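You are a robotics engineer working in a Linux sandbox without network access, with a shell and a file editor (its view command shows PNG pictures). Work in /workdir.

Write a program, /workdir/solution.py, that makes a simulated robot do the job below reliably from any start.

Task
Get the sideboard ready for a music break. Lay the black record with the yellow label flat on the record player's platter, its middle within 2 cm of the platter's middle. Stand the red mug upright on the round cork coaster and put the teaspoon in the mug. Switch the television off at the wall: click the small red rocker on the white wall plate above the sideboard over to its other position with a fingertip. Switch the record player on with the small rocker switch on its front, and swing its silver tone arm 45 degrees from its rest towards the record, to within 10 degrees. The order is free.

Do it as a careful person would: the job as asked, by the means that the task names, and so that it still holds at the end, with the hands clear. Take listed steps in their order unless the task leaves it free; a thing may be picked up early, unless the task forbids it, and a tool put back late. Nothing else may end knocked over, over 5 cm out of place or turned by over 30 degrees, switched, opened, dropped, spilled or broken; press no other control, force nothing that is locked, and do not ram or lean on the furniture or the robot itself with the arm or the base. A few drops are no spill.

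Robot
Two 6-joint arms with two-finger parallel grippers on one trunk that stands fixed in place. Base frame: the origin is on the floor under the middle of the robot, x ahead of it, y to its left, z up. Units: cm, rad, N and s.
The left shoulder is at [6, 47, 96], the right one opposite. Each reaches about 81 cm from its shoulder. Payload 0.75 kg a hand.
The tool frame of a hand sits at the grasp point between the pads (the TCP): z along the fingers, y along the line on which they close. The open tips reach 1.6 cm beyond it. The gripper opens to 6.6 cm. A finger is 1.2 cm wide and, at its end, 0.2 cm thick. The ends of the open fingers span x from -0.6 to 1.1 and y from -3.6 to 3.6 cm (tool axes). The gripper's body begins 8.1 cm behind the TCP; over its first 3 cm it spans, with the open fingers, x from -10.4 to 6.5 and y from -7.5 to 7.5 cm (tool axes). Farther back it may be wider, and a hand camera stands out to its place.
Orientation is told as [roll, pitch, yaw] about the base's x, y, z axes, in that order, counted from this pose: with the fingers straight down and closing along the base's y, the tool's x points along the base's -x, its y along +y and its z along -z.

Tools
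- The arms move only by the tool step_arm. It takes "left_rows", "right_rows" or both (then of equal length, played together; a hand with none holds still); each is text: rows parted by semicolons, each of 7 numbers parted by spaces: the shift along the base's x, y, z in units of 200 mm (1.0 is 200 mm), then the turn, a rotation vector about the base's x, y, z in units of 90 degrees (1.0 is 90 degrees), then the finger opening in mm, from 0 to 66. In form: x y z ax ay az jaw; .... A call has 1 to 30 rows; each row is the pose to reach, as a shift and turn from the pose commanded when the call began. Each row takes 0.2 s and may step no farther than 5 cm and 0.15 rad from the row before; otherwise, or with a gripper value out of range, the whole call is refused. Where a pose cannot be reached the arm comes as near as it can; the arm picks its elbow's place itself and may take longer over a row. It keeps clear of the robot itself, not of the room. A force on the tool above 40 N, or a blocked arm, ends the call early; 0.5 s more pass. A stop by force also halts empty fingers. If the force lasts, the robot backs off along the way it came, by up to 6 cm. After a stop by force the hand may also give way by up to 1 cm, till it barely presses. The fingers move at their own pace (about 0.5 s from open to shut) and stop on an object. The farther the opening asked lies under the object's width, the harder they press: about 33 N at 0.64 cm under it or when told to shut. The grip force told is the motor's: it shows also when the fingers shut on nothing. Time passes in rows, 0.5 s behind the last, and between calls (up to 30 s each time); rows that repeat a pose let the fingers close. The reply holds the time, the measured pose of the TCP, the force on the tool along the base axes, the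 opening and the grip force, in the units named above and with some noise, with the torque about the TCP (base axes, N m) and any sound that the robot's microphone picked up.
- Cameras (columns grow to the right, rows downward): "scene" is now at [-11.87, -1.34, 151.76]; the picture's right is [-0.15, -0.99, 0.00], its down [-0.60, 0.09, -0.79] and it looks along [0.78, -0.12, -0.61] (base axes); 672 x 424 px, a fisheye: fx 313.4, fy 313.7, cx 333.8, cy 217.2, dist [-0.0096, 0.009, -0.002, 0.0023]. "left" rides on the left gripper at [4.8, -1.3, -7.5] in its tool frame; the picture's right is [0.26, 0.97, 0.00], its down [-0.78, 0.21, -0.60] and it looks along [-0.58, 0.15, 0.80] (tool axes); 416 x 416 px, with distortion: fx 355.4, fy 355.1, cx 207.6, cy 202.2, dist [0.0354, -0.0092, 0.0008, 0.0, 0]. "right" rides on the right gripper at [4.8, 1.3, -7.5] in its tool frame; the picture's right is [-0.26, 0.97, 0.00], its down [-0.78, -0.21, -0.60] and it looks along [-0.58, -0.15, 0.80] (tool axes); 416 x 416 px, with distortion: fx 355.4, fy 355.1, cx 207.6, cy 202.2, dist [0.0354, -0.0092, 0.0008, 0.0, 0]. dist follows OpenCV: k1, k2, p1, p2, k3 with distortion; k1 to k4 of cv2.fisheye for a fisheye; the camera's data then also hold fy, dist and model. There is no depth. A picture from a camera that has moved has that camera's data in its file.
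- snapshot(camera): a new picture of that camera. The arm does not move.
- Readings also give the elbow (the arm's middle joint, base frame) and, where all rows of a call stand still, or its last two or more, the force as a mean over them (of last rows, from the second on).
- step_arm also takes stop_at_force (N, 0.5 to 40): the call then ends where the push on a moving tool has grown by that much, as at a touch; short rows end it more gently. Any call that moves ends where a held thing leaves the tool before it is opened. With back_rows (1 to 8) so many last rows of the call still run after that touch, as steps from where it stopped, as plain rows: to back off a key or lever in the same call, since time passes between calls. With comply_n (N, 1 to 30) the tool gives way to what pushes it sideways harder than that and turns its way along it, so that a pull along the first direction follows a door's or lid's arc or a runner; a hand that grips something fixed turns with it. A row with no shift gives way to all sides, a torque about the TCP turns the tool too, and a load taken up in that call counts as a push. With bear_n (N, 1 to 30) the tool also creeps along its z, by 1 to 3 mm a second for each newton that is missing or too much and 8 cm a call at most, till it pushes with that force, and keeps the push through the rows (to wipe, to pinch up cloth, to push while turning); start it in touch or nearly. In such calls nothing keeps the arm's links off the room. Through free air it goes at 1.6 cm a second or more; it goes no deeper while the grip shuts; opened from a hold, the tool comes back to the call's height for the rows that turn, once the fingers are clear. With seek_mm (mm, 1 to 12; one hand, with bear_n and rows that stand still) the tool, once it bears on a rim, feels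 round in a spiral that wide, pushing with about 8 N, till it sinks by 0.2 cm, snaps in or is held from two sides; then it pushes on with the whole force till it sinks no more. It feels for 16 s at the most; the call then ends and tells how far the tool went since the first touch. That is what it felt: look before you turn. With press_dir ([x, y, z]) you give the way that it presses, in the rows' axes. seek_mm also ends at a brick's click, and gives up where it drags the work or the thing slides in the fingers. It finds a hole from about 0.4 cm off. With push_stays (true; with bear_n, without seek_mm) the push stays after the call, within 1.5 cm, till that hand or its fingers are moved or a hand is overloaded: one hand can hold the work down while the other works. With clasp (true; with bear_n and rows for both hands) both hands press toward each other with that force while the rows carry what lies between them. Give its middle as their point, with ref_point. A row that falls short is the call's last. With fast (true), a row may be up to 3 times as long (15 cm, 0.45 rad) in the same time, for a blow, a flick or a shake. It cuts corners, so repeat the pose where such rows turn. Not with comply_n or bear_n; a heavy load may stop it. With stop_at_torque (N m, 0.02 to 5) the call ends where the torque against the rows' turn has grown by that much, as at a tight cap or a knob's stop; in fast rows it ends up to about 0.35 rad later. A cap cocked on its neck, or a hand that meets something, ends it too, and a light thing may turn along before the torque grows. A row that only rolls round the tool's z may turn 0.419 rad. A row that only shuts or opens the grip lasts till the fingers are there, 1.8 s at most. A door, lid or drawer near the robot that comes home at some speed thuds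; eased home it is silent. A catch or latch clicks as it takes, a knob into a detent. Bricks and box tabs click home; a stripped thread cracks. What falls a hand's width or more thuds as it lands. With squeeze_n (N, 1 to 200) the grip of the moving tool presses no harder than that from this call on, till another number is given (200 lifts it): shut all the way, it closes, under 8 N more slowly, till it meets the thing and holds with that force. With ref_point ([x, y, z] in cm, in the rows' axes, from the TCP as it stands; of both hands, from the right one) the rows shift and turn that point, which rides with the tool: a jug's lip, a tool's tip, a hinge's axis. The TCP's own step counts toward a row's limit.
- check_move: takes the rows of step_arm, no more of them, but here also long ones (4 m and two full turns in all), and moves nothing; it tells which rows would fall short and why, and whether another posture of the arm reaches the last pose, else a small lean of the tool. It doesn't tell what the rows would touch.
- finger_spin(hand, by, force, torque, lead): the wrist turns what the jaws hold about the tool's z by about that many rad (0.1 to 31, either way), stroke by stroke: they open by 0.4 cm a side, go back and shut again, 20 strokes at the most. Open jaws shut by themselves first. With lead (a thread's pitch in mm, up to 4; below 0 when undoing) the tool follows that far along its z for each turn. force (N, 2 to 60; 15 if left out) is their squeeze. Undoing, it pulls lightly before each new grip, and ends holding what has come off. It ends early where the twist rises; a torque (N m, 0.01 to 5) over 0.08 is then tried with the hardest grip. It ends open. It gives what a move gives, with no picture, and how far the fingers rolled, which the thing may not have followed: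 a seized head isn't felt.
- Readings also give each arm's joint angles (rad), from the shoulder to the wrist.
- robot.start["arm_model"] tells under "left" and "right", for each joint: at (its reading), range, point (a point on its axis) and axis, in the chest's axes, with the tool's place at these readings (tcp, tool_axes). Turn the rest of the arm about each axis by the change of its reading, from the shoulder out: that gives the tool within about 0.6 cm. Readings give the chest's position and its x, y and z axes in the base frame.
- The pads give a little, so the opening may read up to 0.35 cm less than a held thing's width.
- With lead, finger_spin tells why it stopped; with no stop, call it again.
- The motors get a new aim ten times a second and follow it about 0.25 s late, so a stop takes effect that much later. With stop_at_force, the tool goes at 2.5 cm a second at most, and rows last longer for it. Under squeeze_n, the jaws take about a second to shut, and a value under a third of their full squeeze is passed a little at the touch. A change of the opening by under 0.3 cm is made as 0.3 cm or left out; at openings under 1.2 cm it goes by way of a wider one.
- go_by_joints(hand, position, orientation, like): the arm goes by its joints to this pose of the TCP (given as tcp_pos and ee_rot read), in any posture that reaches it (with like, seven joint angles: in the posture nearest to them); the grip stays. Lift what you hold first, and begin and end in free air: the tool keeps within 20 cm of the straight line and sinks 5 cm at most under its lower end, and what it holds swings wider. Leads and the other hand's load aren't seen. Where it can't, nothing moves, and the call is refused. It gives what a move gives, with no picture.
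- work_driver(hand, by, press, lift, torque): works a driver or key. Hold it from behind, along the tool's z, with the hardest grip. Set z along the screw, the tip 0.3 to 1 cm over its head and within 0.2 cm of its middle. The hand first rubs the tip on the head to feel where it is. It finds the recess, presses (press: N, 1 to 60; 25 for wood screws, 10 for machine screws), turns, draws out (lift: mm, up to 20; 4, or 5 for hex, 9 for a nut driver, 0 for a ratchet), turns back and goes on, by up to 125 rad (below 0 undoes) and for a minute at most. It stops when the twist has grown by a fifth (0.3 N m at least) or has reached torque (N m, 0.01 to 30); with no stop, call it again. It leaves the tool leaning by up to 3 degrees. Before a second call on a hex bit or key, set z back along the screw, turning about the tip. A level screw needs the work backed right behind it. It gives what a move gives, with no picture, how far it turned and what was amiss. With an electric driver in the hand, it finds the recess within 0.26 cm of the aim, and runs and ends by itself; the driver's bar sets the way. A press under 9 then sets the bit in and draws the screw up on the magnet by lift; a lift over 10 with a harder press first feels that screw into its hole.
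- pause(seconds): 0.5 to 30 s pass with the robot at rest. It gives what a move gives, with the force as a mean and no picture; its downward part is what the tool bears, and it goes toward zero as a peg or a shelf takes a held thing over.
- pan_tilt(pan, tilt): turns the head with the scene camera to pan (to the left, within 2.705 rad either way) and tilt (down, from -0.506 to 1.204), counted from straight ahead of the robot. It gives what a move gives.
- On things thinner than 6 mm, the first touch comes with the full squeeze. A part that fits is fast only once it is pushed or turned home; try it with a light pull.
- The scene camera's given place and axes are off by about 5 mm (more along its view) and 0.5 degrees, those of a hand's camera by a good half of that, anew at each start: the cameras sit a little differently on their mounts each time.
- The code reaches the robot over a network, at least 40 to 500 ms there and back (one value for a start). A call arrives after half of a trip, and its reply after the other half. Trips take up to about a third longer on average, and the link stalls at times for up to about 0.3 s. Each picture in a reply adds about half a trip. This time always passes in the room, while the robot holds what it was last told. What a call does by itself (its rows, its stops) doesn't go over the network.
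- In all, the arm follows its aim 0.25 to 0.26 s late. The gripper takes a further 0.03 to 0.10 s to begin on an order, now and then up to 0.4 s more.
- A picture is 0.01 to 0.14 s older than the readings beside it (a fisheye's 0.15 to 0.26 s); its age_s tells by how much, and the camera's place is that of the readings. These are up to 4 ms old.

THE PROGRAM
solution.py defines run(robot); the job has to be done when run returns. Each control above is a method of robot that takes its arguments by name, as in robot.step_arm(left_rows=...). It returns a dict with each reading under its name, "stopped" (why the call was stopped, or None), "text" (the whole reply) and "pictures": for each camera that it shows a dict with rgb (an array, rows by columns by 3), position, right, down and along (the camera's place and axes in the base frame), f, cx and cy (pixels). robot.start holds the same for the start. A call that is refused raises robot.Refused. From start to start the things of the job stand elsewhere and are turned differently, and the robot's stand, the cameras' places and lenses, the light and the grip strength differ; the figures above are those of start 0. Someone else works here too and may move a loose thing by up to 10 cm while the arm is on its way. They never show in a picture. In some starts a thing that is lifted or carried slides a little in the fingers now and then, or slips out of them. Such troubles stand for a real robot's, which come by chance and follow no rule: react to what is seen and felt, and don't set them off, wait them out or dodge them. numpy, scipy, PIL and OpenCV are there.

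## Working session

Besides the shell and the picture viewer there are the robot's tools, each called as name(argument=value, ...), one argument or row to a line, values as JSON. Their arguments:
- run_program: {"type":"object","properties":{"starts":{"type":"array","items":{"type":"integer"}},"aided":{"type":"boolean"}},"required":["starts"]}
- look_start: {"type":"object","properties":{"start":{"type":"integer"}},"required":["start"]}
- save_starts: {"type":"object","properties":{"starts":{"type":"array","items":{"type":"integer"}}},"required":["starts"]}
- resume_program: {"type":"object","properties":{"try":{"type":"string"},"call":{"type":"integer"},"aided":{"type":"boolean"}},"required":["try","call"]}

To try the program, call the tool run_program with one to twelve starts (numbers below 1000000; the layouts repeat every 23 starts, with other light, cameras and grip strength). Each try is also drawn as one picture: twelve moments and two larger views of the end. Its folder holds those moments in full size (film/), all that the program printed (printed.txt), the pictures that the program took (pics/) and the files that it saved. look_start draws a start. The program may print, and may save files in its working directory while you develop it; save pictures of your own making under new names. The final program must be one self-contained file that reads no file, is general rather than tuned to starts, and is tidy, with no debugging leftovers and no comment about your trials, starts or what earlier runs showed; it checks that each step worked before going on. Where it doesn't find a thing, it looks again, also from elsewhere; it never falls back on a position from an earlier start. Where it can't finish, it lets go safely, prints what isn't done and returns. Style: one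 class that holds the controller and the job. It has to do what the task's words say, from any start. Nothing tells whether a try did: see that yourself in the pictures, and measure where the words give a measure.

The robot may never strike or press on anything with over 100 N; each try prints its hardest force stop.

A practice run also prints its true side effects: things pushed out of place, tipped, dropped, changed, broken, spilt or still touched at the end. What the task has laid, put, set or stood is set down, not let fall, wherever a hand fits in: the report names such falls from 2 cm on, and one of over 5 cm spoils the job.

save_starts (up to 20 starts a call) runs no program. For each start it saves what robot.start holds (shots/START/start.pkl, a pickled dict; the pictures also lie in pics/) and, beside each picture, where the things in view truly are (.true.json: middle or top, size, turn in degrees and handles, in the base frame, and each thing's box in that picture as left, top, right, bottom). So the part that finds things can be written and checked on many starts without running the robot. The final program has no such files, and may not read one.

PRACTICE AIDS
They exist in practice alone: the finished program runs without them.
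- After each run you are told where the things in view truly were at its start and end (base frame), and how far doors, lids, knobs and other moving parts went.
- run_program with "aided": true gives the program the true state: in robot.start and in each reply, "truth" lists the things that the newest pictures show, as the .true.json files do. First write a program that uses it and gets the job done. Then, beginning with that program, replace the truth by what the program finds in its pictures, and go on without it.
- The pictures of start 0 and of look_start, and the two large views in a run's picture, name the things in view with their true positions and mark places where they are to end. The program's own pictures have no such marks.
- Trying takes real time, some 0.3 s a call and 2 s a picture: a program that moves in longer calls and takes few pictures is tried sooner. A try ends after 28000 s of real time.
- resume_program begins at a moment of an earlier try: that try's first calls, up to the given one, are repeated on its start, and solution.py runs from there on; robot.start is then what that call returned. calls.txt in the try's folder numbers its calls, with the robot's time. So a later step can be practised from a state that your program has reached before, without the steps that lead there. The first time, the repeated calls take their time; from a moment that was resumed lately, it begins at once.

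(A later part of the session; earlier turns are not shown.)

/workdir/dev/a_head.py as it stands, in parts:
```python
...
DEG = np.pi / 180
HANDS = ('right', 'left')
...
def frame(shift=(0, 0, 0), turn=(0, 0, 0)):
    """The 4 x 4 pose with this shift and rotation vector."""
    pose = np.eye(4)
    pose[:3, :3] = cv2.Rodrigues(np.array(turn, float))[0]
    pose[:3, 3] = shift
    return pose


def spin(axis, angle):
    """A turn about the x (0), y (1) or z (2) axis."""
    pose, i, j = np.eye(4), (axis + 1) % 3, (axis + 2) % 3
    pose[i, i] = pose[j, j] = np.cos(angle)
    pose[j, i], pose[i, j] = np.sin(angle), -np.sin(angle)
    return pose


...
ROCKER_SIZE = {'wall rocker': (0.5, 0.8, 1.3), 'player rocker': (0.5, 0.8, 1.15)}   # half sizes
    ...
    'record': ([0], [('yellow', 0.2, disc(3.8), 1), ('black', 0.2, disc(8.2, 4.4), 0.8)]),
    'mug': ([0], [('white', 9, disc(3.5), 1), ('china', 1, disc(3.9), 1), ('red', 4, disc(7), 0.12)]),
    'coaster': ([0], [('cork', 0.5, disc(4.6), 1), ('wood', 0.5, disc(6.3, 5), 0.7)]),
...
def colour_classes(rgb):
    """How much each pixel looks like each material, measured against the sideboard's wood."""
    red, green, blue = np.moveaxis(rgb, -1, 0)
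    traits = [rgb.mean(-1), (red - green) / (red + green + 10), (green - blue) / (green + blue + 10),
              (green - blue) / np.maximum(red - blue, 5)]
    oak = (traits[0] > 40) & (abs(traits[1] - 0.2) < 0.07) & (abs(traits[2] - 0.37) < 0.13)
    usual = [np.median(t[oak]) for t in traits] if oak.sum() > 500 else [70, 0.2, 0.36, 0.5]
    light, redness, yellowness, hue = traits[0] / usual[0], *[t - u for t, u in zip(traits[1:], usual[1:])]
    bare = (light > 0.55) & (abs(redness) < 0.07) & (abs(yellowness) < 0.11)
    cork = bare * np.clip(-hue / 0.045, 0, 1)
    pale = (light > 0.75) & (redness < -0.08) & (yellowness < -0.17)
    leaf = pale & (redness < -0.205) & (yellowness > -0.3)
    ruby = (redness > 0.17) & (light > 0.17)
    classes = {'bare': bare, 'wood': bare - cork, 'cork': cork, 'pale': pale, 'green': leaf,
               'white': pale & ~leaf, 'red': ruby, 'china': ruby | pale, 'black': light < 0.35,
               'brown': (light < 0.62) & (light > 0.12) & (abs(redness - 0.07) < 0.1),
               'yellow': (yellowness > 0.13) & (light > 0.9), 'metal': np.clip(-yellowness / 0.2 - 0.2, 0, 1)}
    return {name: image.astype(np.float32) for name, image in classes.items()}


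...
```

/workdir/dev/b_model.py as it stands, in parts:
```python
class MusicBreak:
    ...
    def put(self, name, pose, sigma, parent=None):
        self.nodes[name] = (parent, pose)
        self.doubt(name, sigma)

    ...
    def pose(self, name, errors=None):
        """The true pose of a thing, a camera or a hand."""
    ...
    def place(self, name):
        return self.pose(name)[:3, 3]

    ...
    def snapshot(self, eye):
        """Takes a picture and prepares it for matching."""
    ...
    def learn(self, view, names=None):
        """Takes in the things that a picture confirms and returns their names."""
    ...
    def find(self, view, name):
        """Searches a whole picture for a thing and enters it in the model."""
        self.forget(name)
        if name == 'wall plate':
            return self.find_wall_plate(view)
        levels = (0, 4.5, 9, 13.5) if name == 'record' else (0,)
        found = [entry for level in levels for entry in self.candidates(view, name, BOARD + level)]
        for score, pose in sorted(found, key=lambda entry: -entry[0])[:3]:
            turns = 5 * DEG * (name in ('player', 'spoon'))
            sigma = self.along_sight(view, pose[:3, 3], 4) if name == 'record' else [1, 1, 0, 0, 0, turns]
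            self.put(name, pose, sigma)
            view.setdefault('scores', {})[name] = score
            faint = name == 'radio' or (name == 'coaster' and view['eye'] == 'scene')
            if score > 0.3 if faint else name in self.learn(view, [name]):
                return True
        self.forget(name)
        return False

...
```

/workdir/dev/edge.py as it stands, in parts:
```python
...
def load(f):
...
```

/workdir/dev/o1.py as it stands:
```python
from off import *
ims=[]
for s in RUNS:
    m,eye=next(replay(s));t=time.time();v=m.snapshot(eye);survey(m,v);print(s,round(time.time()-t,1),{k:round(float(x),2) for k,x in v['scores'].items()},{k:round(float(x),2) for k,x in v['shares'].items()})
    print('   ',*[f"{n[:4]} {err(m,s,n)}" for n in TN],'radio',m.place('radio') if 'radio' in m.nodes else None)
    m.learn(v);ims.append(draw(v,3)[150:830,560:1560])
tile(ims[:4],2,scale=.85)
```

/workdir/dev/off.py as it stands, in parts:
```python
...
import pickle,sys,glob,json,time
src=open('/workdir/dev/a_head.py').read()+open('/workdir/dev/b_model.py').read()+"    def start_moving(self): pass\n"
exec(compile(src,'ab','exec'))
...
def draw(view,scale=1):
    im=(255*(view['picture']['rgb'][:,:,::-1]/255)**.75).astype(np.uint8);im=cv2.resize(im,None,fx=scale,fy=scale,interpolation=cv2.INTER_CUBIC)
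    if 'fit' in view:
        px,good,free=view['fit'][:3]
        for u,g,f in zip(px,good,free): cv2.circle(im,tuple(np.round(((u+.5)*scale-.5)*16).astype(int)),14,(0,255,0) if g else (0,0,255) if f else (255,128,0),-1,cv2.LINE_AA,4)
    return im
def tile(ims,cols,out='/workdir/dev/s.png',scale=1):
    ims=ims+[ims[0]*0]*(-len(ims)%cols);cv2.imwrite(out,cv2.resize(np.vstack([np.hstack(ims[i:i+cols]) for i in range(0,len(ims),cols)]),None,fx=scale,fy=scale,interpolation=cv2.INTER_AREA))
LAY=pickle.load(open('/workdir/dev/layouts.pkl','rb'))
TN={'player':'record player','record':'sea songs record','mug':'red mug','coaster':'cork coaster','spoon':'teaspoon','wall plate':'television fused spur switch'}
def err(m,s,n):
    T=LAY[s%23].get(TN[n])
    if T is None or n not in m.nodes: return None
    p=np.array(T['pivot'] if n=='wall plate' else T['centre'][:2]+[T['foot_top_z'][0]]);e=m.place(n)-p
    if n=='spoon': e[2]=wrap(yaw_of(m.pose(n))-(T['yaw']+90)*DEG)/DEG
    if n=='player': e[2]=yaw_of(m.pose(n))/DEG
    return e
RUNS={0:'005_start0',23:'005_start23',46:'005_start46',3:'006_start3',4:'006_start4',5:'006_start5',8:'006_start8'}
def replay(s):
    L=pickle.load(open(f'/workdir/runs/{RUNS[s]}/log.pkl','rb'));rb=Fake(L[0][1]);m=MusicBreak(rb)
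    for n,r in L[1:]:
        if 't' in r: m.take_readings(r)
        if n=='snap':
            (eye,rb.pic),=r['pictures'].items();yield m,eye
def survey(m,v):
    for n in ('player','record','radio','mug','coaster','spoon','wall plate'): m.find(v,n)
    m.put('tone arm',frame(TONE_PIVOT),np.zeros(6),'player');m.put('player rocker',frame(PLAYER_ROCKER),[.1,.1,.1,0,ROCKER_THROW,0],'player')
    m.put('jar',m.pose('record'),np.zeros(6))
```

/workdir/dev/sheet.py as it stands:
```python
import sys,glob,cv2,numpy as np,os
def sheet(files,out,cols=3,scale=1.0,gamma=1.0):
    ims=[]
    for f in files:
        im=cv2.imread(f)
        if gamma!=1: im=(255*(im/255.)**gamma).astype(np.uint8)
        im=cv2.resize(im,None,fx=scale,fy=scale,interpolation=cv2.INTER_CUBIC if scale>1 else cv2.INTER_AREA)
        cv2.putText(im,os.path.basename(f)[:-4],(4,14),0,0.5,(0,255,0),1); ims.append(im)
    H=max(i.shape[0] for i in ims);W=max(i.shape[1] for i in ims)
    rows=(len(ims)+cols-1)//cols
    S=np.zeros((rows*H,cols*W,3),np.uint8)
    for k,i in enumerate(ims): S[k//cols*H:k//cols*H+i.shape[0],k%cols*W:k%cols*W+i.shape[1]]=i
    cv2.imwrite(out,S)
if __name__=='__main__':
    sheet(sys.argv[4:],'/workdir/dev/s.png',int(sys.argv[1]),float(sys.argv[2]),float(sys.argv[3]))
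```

View /workdir/dev/s.png

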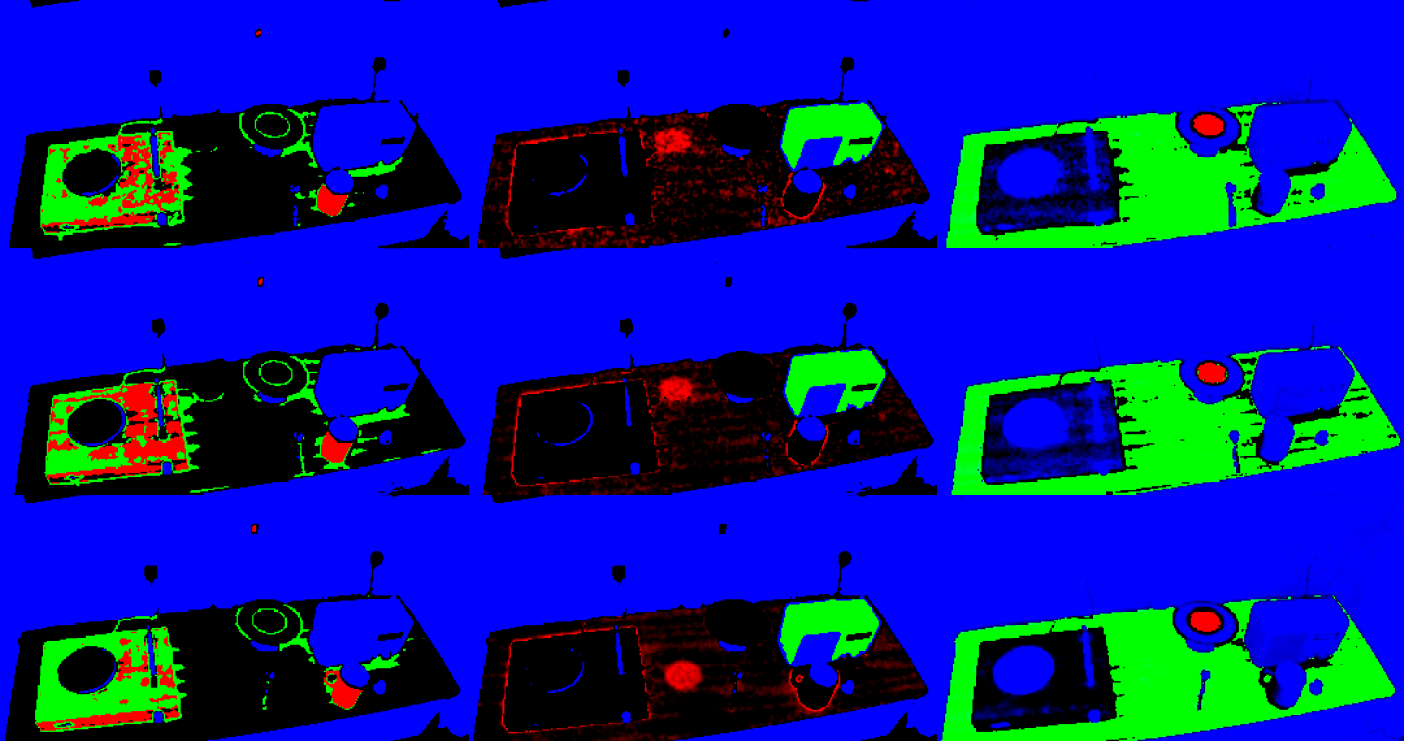

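```bash
cd /workdir/dev; python - <<'E'
s=open('a_head.py').read()
s=s.replace("bare = (light > 0.55) & (abs(redness) < 0.07)","bare = (light > 0.45) & (abs(redness) < 0.07)")
s=s.replace("ruby = (redness > 0.17) & (light > 0.17)","ruby = (redness > 0.15) & (yellowness < -0.12) & (light > 0.2) & (hue < -0.33)")
s=s.replace("'china': ruby | pale,","'covered': ~bare,").replace("('china', 1,","('covered', 1,")
s=s.replace("(light < 0.62) & (light > 0.12) & (abs(redness - 0.07) < 0.1)","(light < 0.55) & (redness > -0.03)")
open('a_head.py','w').write(s)
E
python o1.py
```

```text
0 1.2 {'player': 0.53, 'record': 1.0, 'radio': 0.87, 'mug': 0.16, 'coaster': 0.83, 'spoon': 0.65} {'player': 0.92, 'record': 1.0, 'mug': 0.08, 'spoon': 0.8, 'wall rocker': 1.0}
    play [ 1.91 -0.73 -0.02] reco [ 0.47 -0.6   1.23] mug None coas [ 1.6 -1.   0. ] spoo [ 1.45 -0.91 -1.1 ] wall [ 2.76 -1.53 -0.35] radio [ 56. -57.  69.]
23 1.1 {'player': 0.54, 'record': 1.0, 'radio': 0.85, 'mug': 0.98, 'coaster': 0.92, 'spoon': 0.5} {'player': 0.96, 'record': 1.0, 'mug': 0.51, 'spoon': 0.85, 'wall rocker': 1.0}
    play [1.11 0.56 0.42] reco [0.14 0.67 1.14] mug [-0.42  0.68  0.  ] coas [0.6 0.5 0. ] spoo [0.93 0.16 0.16] wall [ 2.11  0.01 -0.26] radio [ 55.5 -55.5  69. ]
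46 1.2 {'player': 0.53, 'record': 0.99, 'radio': 0.87, 'mug': 0.38, 'coaster': 0.84, 'spoon': 0.38} {'player': 0.95, 'record': 1.0, 'mug': 0.55, 'spoon': 0.93, 'wall rocker': 0.95}
    play [ 1.76 -1.48  1.21] reco [ 0.62 -1.16  2.25] mug [ 1.25 -1.98  0.  ] coas [ 2.6 -2.   0. ] spoo [ 2.42 -2.4   0.16] wall [ 4.31 -2.06 -0.38] radio [ 55.5 -57.5  69. ]
3 1.1 {'player': 0.53, 'record': 1.0, 'radio': 0.84, 'mug': 0.98, 'coaster': 0.86, 'spoon': 0.48} {'player': 1.0, 'record': 1.0, 'mug': 0.62, 'spoon': 0.9, 'wall rocker': 1.0}
    play [ 0.41  0.09 -0.15] reco [-0.81  0.13  1.03] mug [-1.56 -0.26  0.  ] coas [0.1 0.4 0. ] spoo [ 0.18 -0.35  0.26] wall [ 0.95 -0.56 -0.38] radio [ 54.5 -56.   69. ]
4 1.3 {'player': 0.54, 'record': 1.0, 'radio': 0.82, 'mug': 0.97, 'coaster': 0.82, 'spoon': 0.29} {'player': 0.96, 'record': 1.0, 'mug': 0.51, 'spoon': 0.31, 'wall rocker': 1.0}
    play [0.31 0.86 0.67] reco [-0.25  0.96  0.81] mug [-0.63 -0.92  0.  ] coas [0.4 1.  0. ] spoo None wall [ 1.59  0.39 -0.44] radio [ 55. -55.  69.]
5 1.2 {'player': 0.53, 'record': 1.0, 'radio': 0.84, 'mug': 0.46, 'coaster': 0.84, 'spoon': 0.28} {'player': 0.89, 'record': 1.0, 'mug': 0.48, 'spoon': 0.2, 'wall rocker': 1.0}
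    play [1.02 0.03 0.09] reco [0.06 0.1  0.85] mug None coas [ 0.7 -0.3  0. ] spoo None wall [ 2.18 -0.7  -0.64] radio [ 55. -56.  69.]
8 1.2 {'player': 0.53, 'record': 1.0, 'radio': 0.85, 'mug': 0.28, 'coaster': 0.81, 'spoon': 0.29} {'player': 0.96, 'record': 1.0, 'mug': 0.45, 'spoon': 0.78, 'wall rocker': 0.9}
    play [1.83 0.52 0.65] reco [1.15 0.65 0.94] mug None coas [1.6 0.5 0. ] spoo [1.72 0.18 0.43] wall [ 3.2  -0.02 -0.34] radio [ 56.5 -55.5  69. ]
```

View /workdir/dev/s.png

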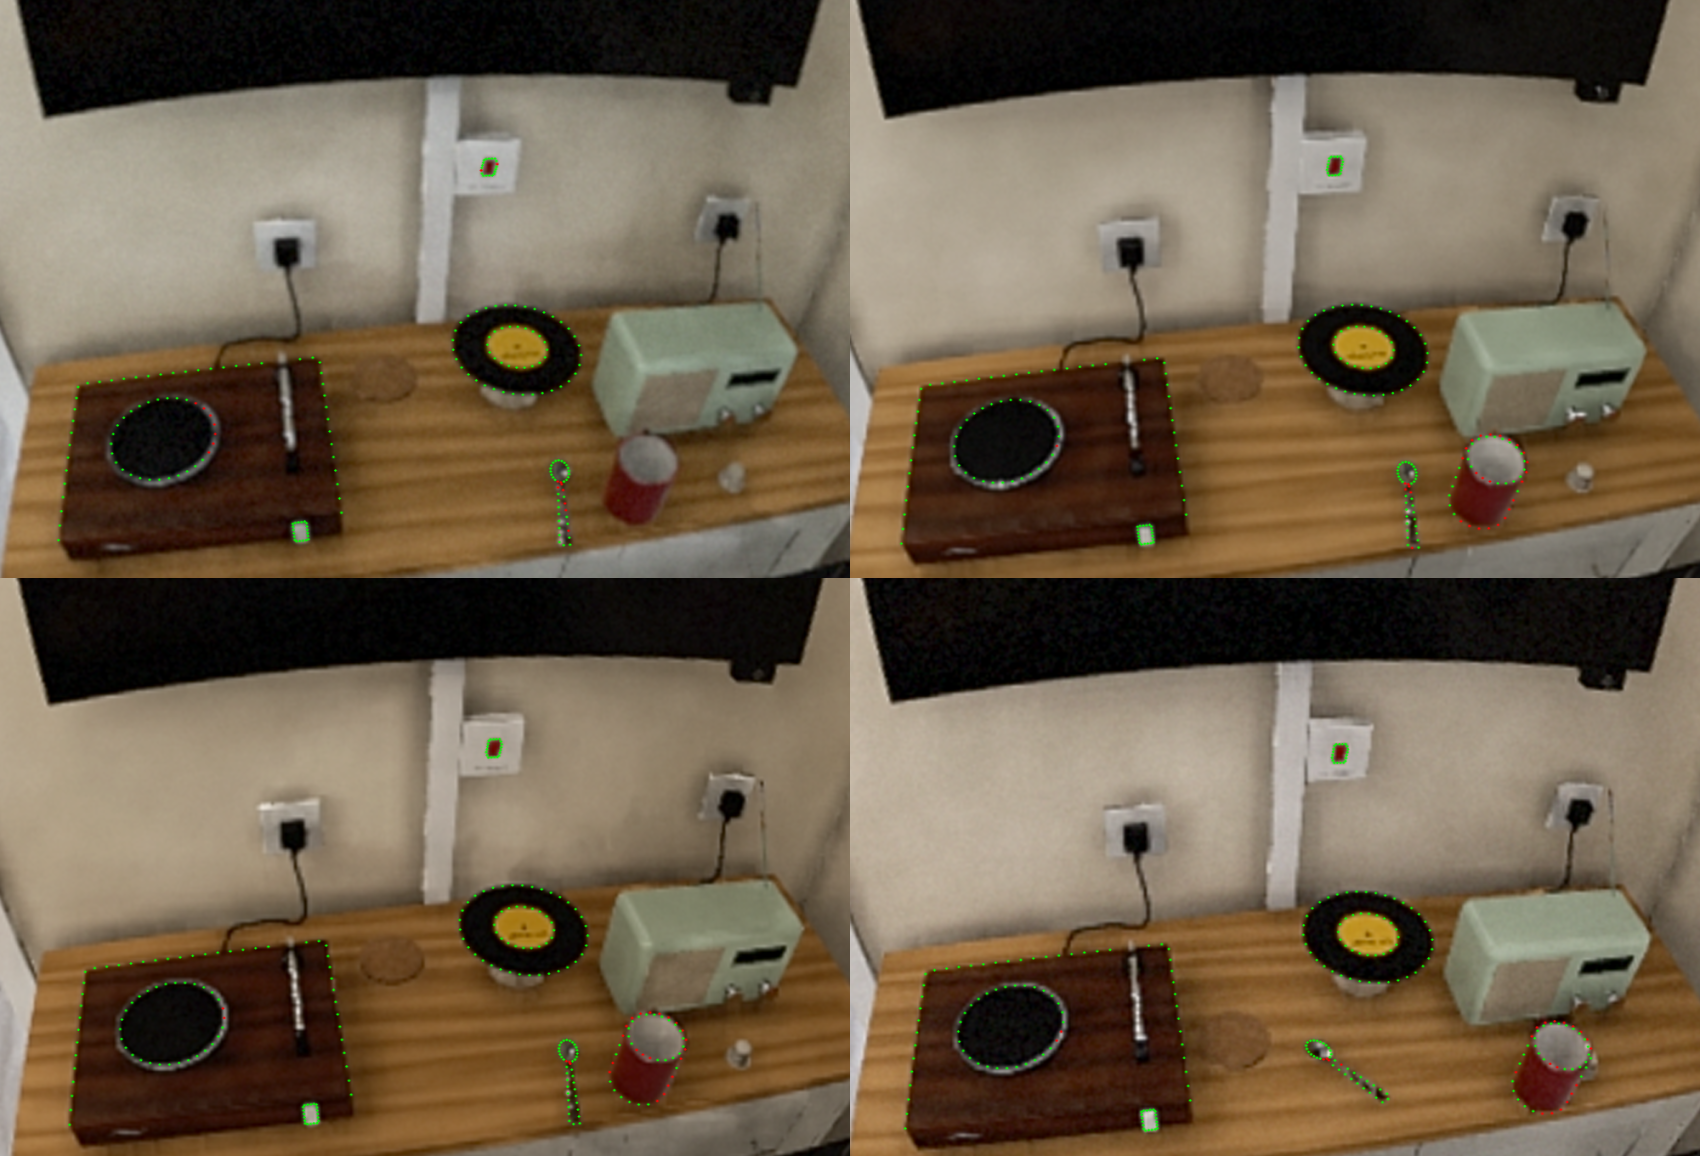

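```bash
cd /workdir/dev; sed -i "s/faint = name == 'radio' or (name == 'coaster' and view\['eye'\] == 'scene')/faint = name == 'radio' or (name in ('coaster', 'mug', 'spoon') and view['eye'] == 'scene')/; s/if score > 0.3 if faint/if score > 0.15 if faint/" b_model.py
sed -i "s/ruby = (redness > 0.15) & (yellowness < -0.12) & (light > 0.2) & (hue < -0.33)/ruby = (redness > 0.12) \& (light > 0.15) \& (hue < -0.3)/; s/('red', 4, disc(7), 0.12)/('red', 3, disc(6), 0.1)/" a_head.py
cat > o3.py <<'E'
from off import *
import off
from multiprocessing import Pool
def one(s):
    out=[];txt=[]
    for m,eye in replay(s):
        t=time.time();v=m.snapshot(eye)
        if eye=='scene':
            survey(m,v);txt.append(str({k:round(float(x),2) for k,x in v['scores'].items()}))
            T=LAY[s%23]['red mug']
            if 'mug' in m.nodes: m.put('mug',frame(m.place('mug'))@spin(2,T['yaw']*DEG),[1,1,0,0,0,0])
            continue
        ok=m.learn(v);txt.append(f"{eye[0]} {time.time()-t:.1f} "+' '.join(f"{k[:4]}{x:.2f}" for k,x in v.get('shares',{}).items())+f" play {m.errors[m.slots[eye+' play']]*[1,1,1,57,57,57]}")
        if 'fit' in v: out.append(dict(s=s,im=draw(v),fit=v['fit'],pic=v['picture'],ok=ok,cam=m.pose(v['camera']),poses={n:m.pose(n) for n in list(m.nodes)+list(HANDS)},eye=eye))
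    for h in HANDS: txt.append(f"{h} j {m.errors[m.slots[h+' joints']]/DEG} base {m.errors[m.slots[h+' base']]*[1,1,1,57,57,57]} mount {m.errors[m.slots[h+' camera']]*[1,1,1,57,57,57]}")
    txt.append(' '.join(f"{n[:4]} {err(m,s,n)}" for n in TN)+f" stand {m.place('stand')} rock {[round(m.errors[m.slots[n]][4]/DEG,1) for n in ROCKER_SIZE]}")
    return out,txt
if __name__=='__main__':
    R=Pool(2).map(one,list(RUNS));pickle.dump([o for r in R for o in r[0]],open('fits.pkl','wb'))
    print('\n'.join(R[3][1][:int(sys.argv[1])]))
    for s,r in zip(RUNS,R): print(s,r[1][0],'fails',sum(not o['ok'] for o in r[0]),'\n  ','\n   '.join(r[1][-3:]))
E
export OMP_NUM_THREADS=1 OPENBLAS_NUM_THREADS=1; time python o3.py 10; python -c "
from off import *
F=pickle.load(open('fits.pkl','rb'))
M=[f for f in F if (f['fit'][4]=='mug').sum()>60];print(len(M))
tile([f['im'] for f in M[:4]]+[f['im'] for f in F[120:124]],4)"
```

```text
{'player': 0.53, 'record': 1.0, 'radio': 0.84, 'mug': 0.98, 'coaster': 0.86, 'spoon': 0.48}
r 0.4 reco0.99 coas0.62 play [ 0.03  0.    0.02  0.01 -0.03  0.01]
r 0.3 play1.00 reco1.00 coas0.66 spoo0.70 play [ 0.14 -0.05 -0.05  0.09  0.   -0.07]
r 0.6 play1.00 coas0.67 spoo0.62 play0.47 play [ 0.21 -0.04 -0.1   0.26 -0.01 -0.05]
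r 0.2 reco1.00 coas0.93 play [ 0.   -0.04 -0.04  0.15 -0.11  0.37]
r 0.7 reco1.00 mug0.38 coas0.58 spoo0.88 wall0.73 play [ 0.14 -0.02  0.04  0.25  0.19 -0.09]
r 0.4 play1.00 reco1.00 coas0.67 spoo0.83 play [ 0.09 -0.04  0.06  0.15 -0.   -0.16]
r 0.2 play1.00 coas0.79 play [ 0.04  0.11 -0.07 -0.    0.28 -0.16]
r 0.3 reco1.00 spoo1.00 wall0.65 play [-0.11 -0.08  0.04  0.2  -0.22 -0.15]
r 0.3 reco1.00 coas1.00 spoo0.86 play [-0.13 -0.    0.13  0.14  0.17 -0.02]
0 {'player': 0.53, 'record': 1.0, 'radio': 0.87, 'mug': 0.97, 'coaster': 0.83, 'spoon': 0.83} fails 0 
   right j [ 0.37 -0.43  0.29 -1.13 -3.17  0.46] base [-0.04 -0.6   0.04 -0.25  0.39  0.19] mount [-0.16  0.28 -0.1   0.09  0.6   0.01]
   left j [-0.36  0.12  0.14 -0.44 -1.   -2.61] base [ 0.84 -0.04  0.09  0.18 -0.32 -0.19] mount [ 0.1   0.45 -0.2   0.45 -1.06 -0.58]
   play [ 0.88 -0.42 -0.36] reco [ 0.66 -0.46  0.05] mug [-0.73  0.51  0.  ] coas [ 0.79 -0.54 -0.  ] spoo [ -3.06   0.67 174.67] wall [ 0.86 -0.68 -0.15] stand [0.   0.   0.22] rock [np.float64(-15.6), np.float64(5.2)]
23 {'player': 0.54, 'record': 1.0, 'radio': 0.85, 'mug': 0.98, 'coaster': 0.92, 'spoon': 0.67} fails 0 
   right j [ 0.75 -0.64  0.4  -1.13 -3.18  0.62] base [ 0.1  -0.12 -0.06 -0.18  0.47  0.39] mount [0.13 0.32 0.1  0.05 0.96 0.22]
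   left j [-0.14 -0.07  0.41 -0.39 -0.95 -2.75] base [ 0.49  0.37  0.29  0.3  -0.25 -0.08] mount [ 0.12  0.15  0.25  0.46 -0.76 -0.34]
   play [ 0.41  0.41 -0.09] reco [ 0.5   0.43 -0.06] mug [-0.88  1.28  0.  ] coas [0.49 0.4  0.  ] spoo [  -4.48    1.24 -176.11] wall [ 0.59  0.27 -0.26] stand [0.   0.   0.17] rock [np.float64(-16.1), np.float64(4.6)]
46 {'player': 0.53, 'record': 0.99, 'radio': 0.87, 'mug': 0.98, 'coaster': 0.83, 'spoon': 0.49} fails 0 
   right j [ 0.54 -0.57  0.35 -1.09 -3.22  0.62] base [-0.02 -1.04 -0.08 -0.34  0.4   0.28] mount [-0.01  0.2   0.09  0.31  1.11  0.19]
   left j [-0.33  0.23  0.17 -0.5  -1.06 -2.66] base [ 0.74 -0.31  0.07  0.25 -0.38 -0.17] mount [ 0.07  0.04  0.28  0.25 -0.8  -0.35]
   play [ 0.83 -0.7  -0.27] reco [ 0.64 -0.75  0.09] mug [-0.74  0.12  0.  ] coas [ 0.77 -0.84 -0.  ] spoo [ -6.58   0.82 179.1 ] wall [ 0.79 -0.93 -0.02] stand [0.   0.   0.37] rock [np.float64(-14.7), np.float64(5.5)]
3 {'player': 0.53, 'record': 1.0, 'radio': 0.84, 'mug': 0.98, 'coaster': 0.86, 'spoon': 0.48} fails 1 
   right j [ 0.17 -0.49  0.51  0.45  0.69  2.03] base [ 0.35 -0.33 -0.22  0.19  0.01  0.09] mount [-0.21  0.04 -0.23  0.31  0.71  0.12]
   left j [-0.45 -0.1   0.68  1.    1.42 -1.97] base [ 0.65 -0.06  0.36  0.31 -0.49 -0.23] mount [ 0.25  0.1   0.39  0.05 -0.78 -0.24]
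   play [-0.27  0.09 -0.41] reco [-0.42  0.14 -0.12] mug [-1.97  1.11  0.  ] coas [-0.23  0.13  0.  ] spoo [-0.3   0.06 -0.29] wall [-0.41 -0.09 -0.19] stand [ 0.    0.   -0.14] rock [np.float64(-12.8), np.float64(4.9)]
4 {'player': 0.54, 'record': 1.0, 'radio': 0.82, 'mug': 0.97, 'coaster': 0.82, 'spoon': 0.31} fails 0 
   right j [ 1.36 -0.56 -0.15 -3.43  0.69 -2.99] base [ 0.15  0.17 -0.26 -0.43  0.29  0.7 ] mount [-0.07 -0.03  0.29  0.29  0.8   0.36]
   left j [-0.66  0.15  0.53  2.93  3.06 -0.43] base [ 0.56  0.38  0.38  0.4  -0.36 -0.34] mount [-0.08  0.16  0.56  0.08 -0.71 -0.35]
   play [-0.61  0.65  0.21] reco [-0.41  0.7   0.04] mug [ 1.15 -1.3   0.  ] coas [-0.36  0.58 -0.  ] spoo [ -3.3 -28.7  53. ] wall [-0.36  0.65 -0.06] stand [0.   0.   0.02] rock [np.float64(-13.0), np.float64(4.1)]
5 {'player': 0.53, 'record': 1.0, 'radio': 0.84, 'mug': 1.0, 'coaster': 0.84, 'spoon': 0.3} fails 0 
   right j [ 3.92 -0.66  0.34 -1.29 -1.73  1.36] base [ 0.78 -4.1  -0.05 -0.66  0.4   1.99] mount [-0.08  0.28 -0.35  0.07  1.16  0.25]
   left j [-1.66  0.07  0.28  1.56 -2.2   0.27] base [ 1.68  2.2   0.21  0.38 -0.32 -0.86] mount [ 0.16  0.06 -0.37  0.25 -0.86  0.22]
   play [ 1.28  0.92 -1.22] reco [-0.6   0.89 -0.1 ] mug [0.8 1.1 0. ] coas [-1.9  -0.04  0.  ] spoo [ 5.6 73.1 98. ] wall [ 1.62 -0.66 -1.6 ] stand [ 0.    0.   -0.04] rock [np.float64(-15.6), np.float64(4.3)]
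8 {'player': 0.53, 'record': 1.0, 'radio': 0.85, 'mug': 0.98, 'coaster': 0.81, 'spoon': 0.49} fails 0 
   right j [ 0.51 -0.53  0.43 -0.55 -1.54 -4.35] base [ 0.56 -0.19 -0.01 -0.05  0.28  0.26] mount [-0.05  0.15  0.64  0.42  0.84  0.07]
   left j [ 0.47  0.01  0.01 -3.44  0.88 -7.8 ] base [ 0.75  0.6   0.08 -0.04 -0.32  0.23] mount [-0.13  0.27  0.42 -0.22 -0.49 -0.41]
   play [0.51 0.39 0.16] reco [0.6  0.45 0.04] mug [-0.86  0.45  0.  ] coas [0.68 0.32 0.  ] spoo [  -2.24    0.27 -178.84] wall [ 0.76  0.32 -0.15] stand [0.   0.   0.07] rock [np.float64(-16.9), np.float64(6.6)]
15
real	1m1.307s
user	1m54.964s
sys	0m1.776s
```

View /workdir/dev/s.png

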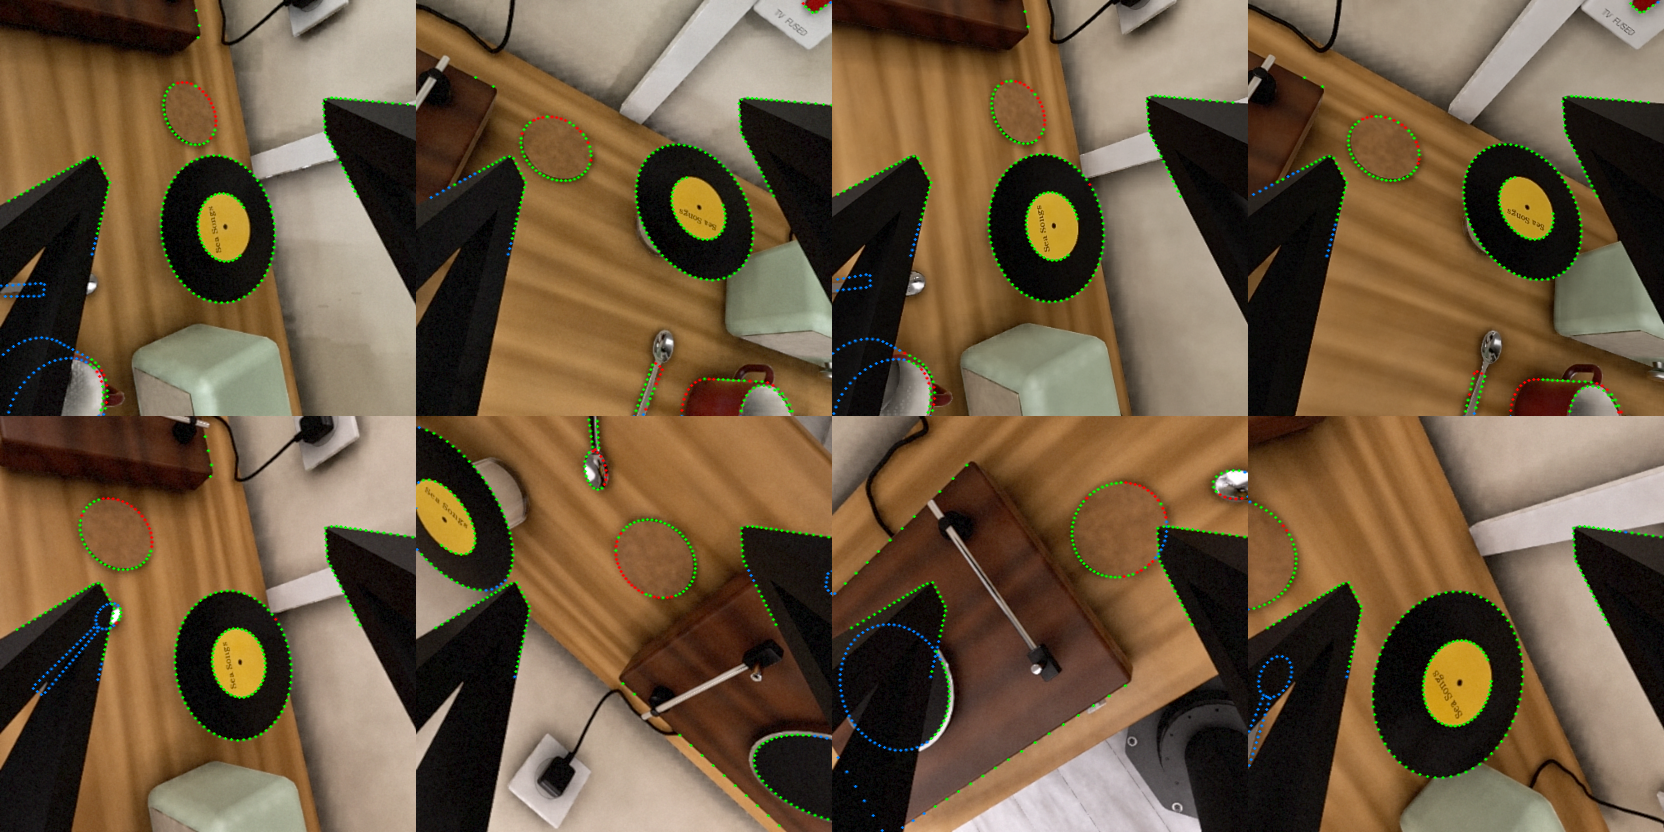

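```bash
cd /workdir/dev; python sheet.py 4 1 0.75 ../runs/004_start0/pics/0{08,11,13,16,18,21}_right.png ../runs/004_start0/pics/0{25,27}_left.png
```

```text
(no output)
```

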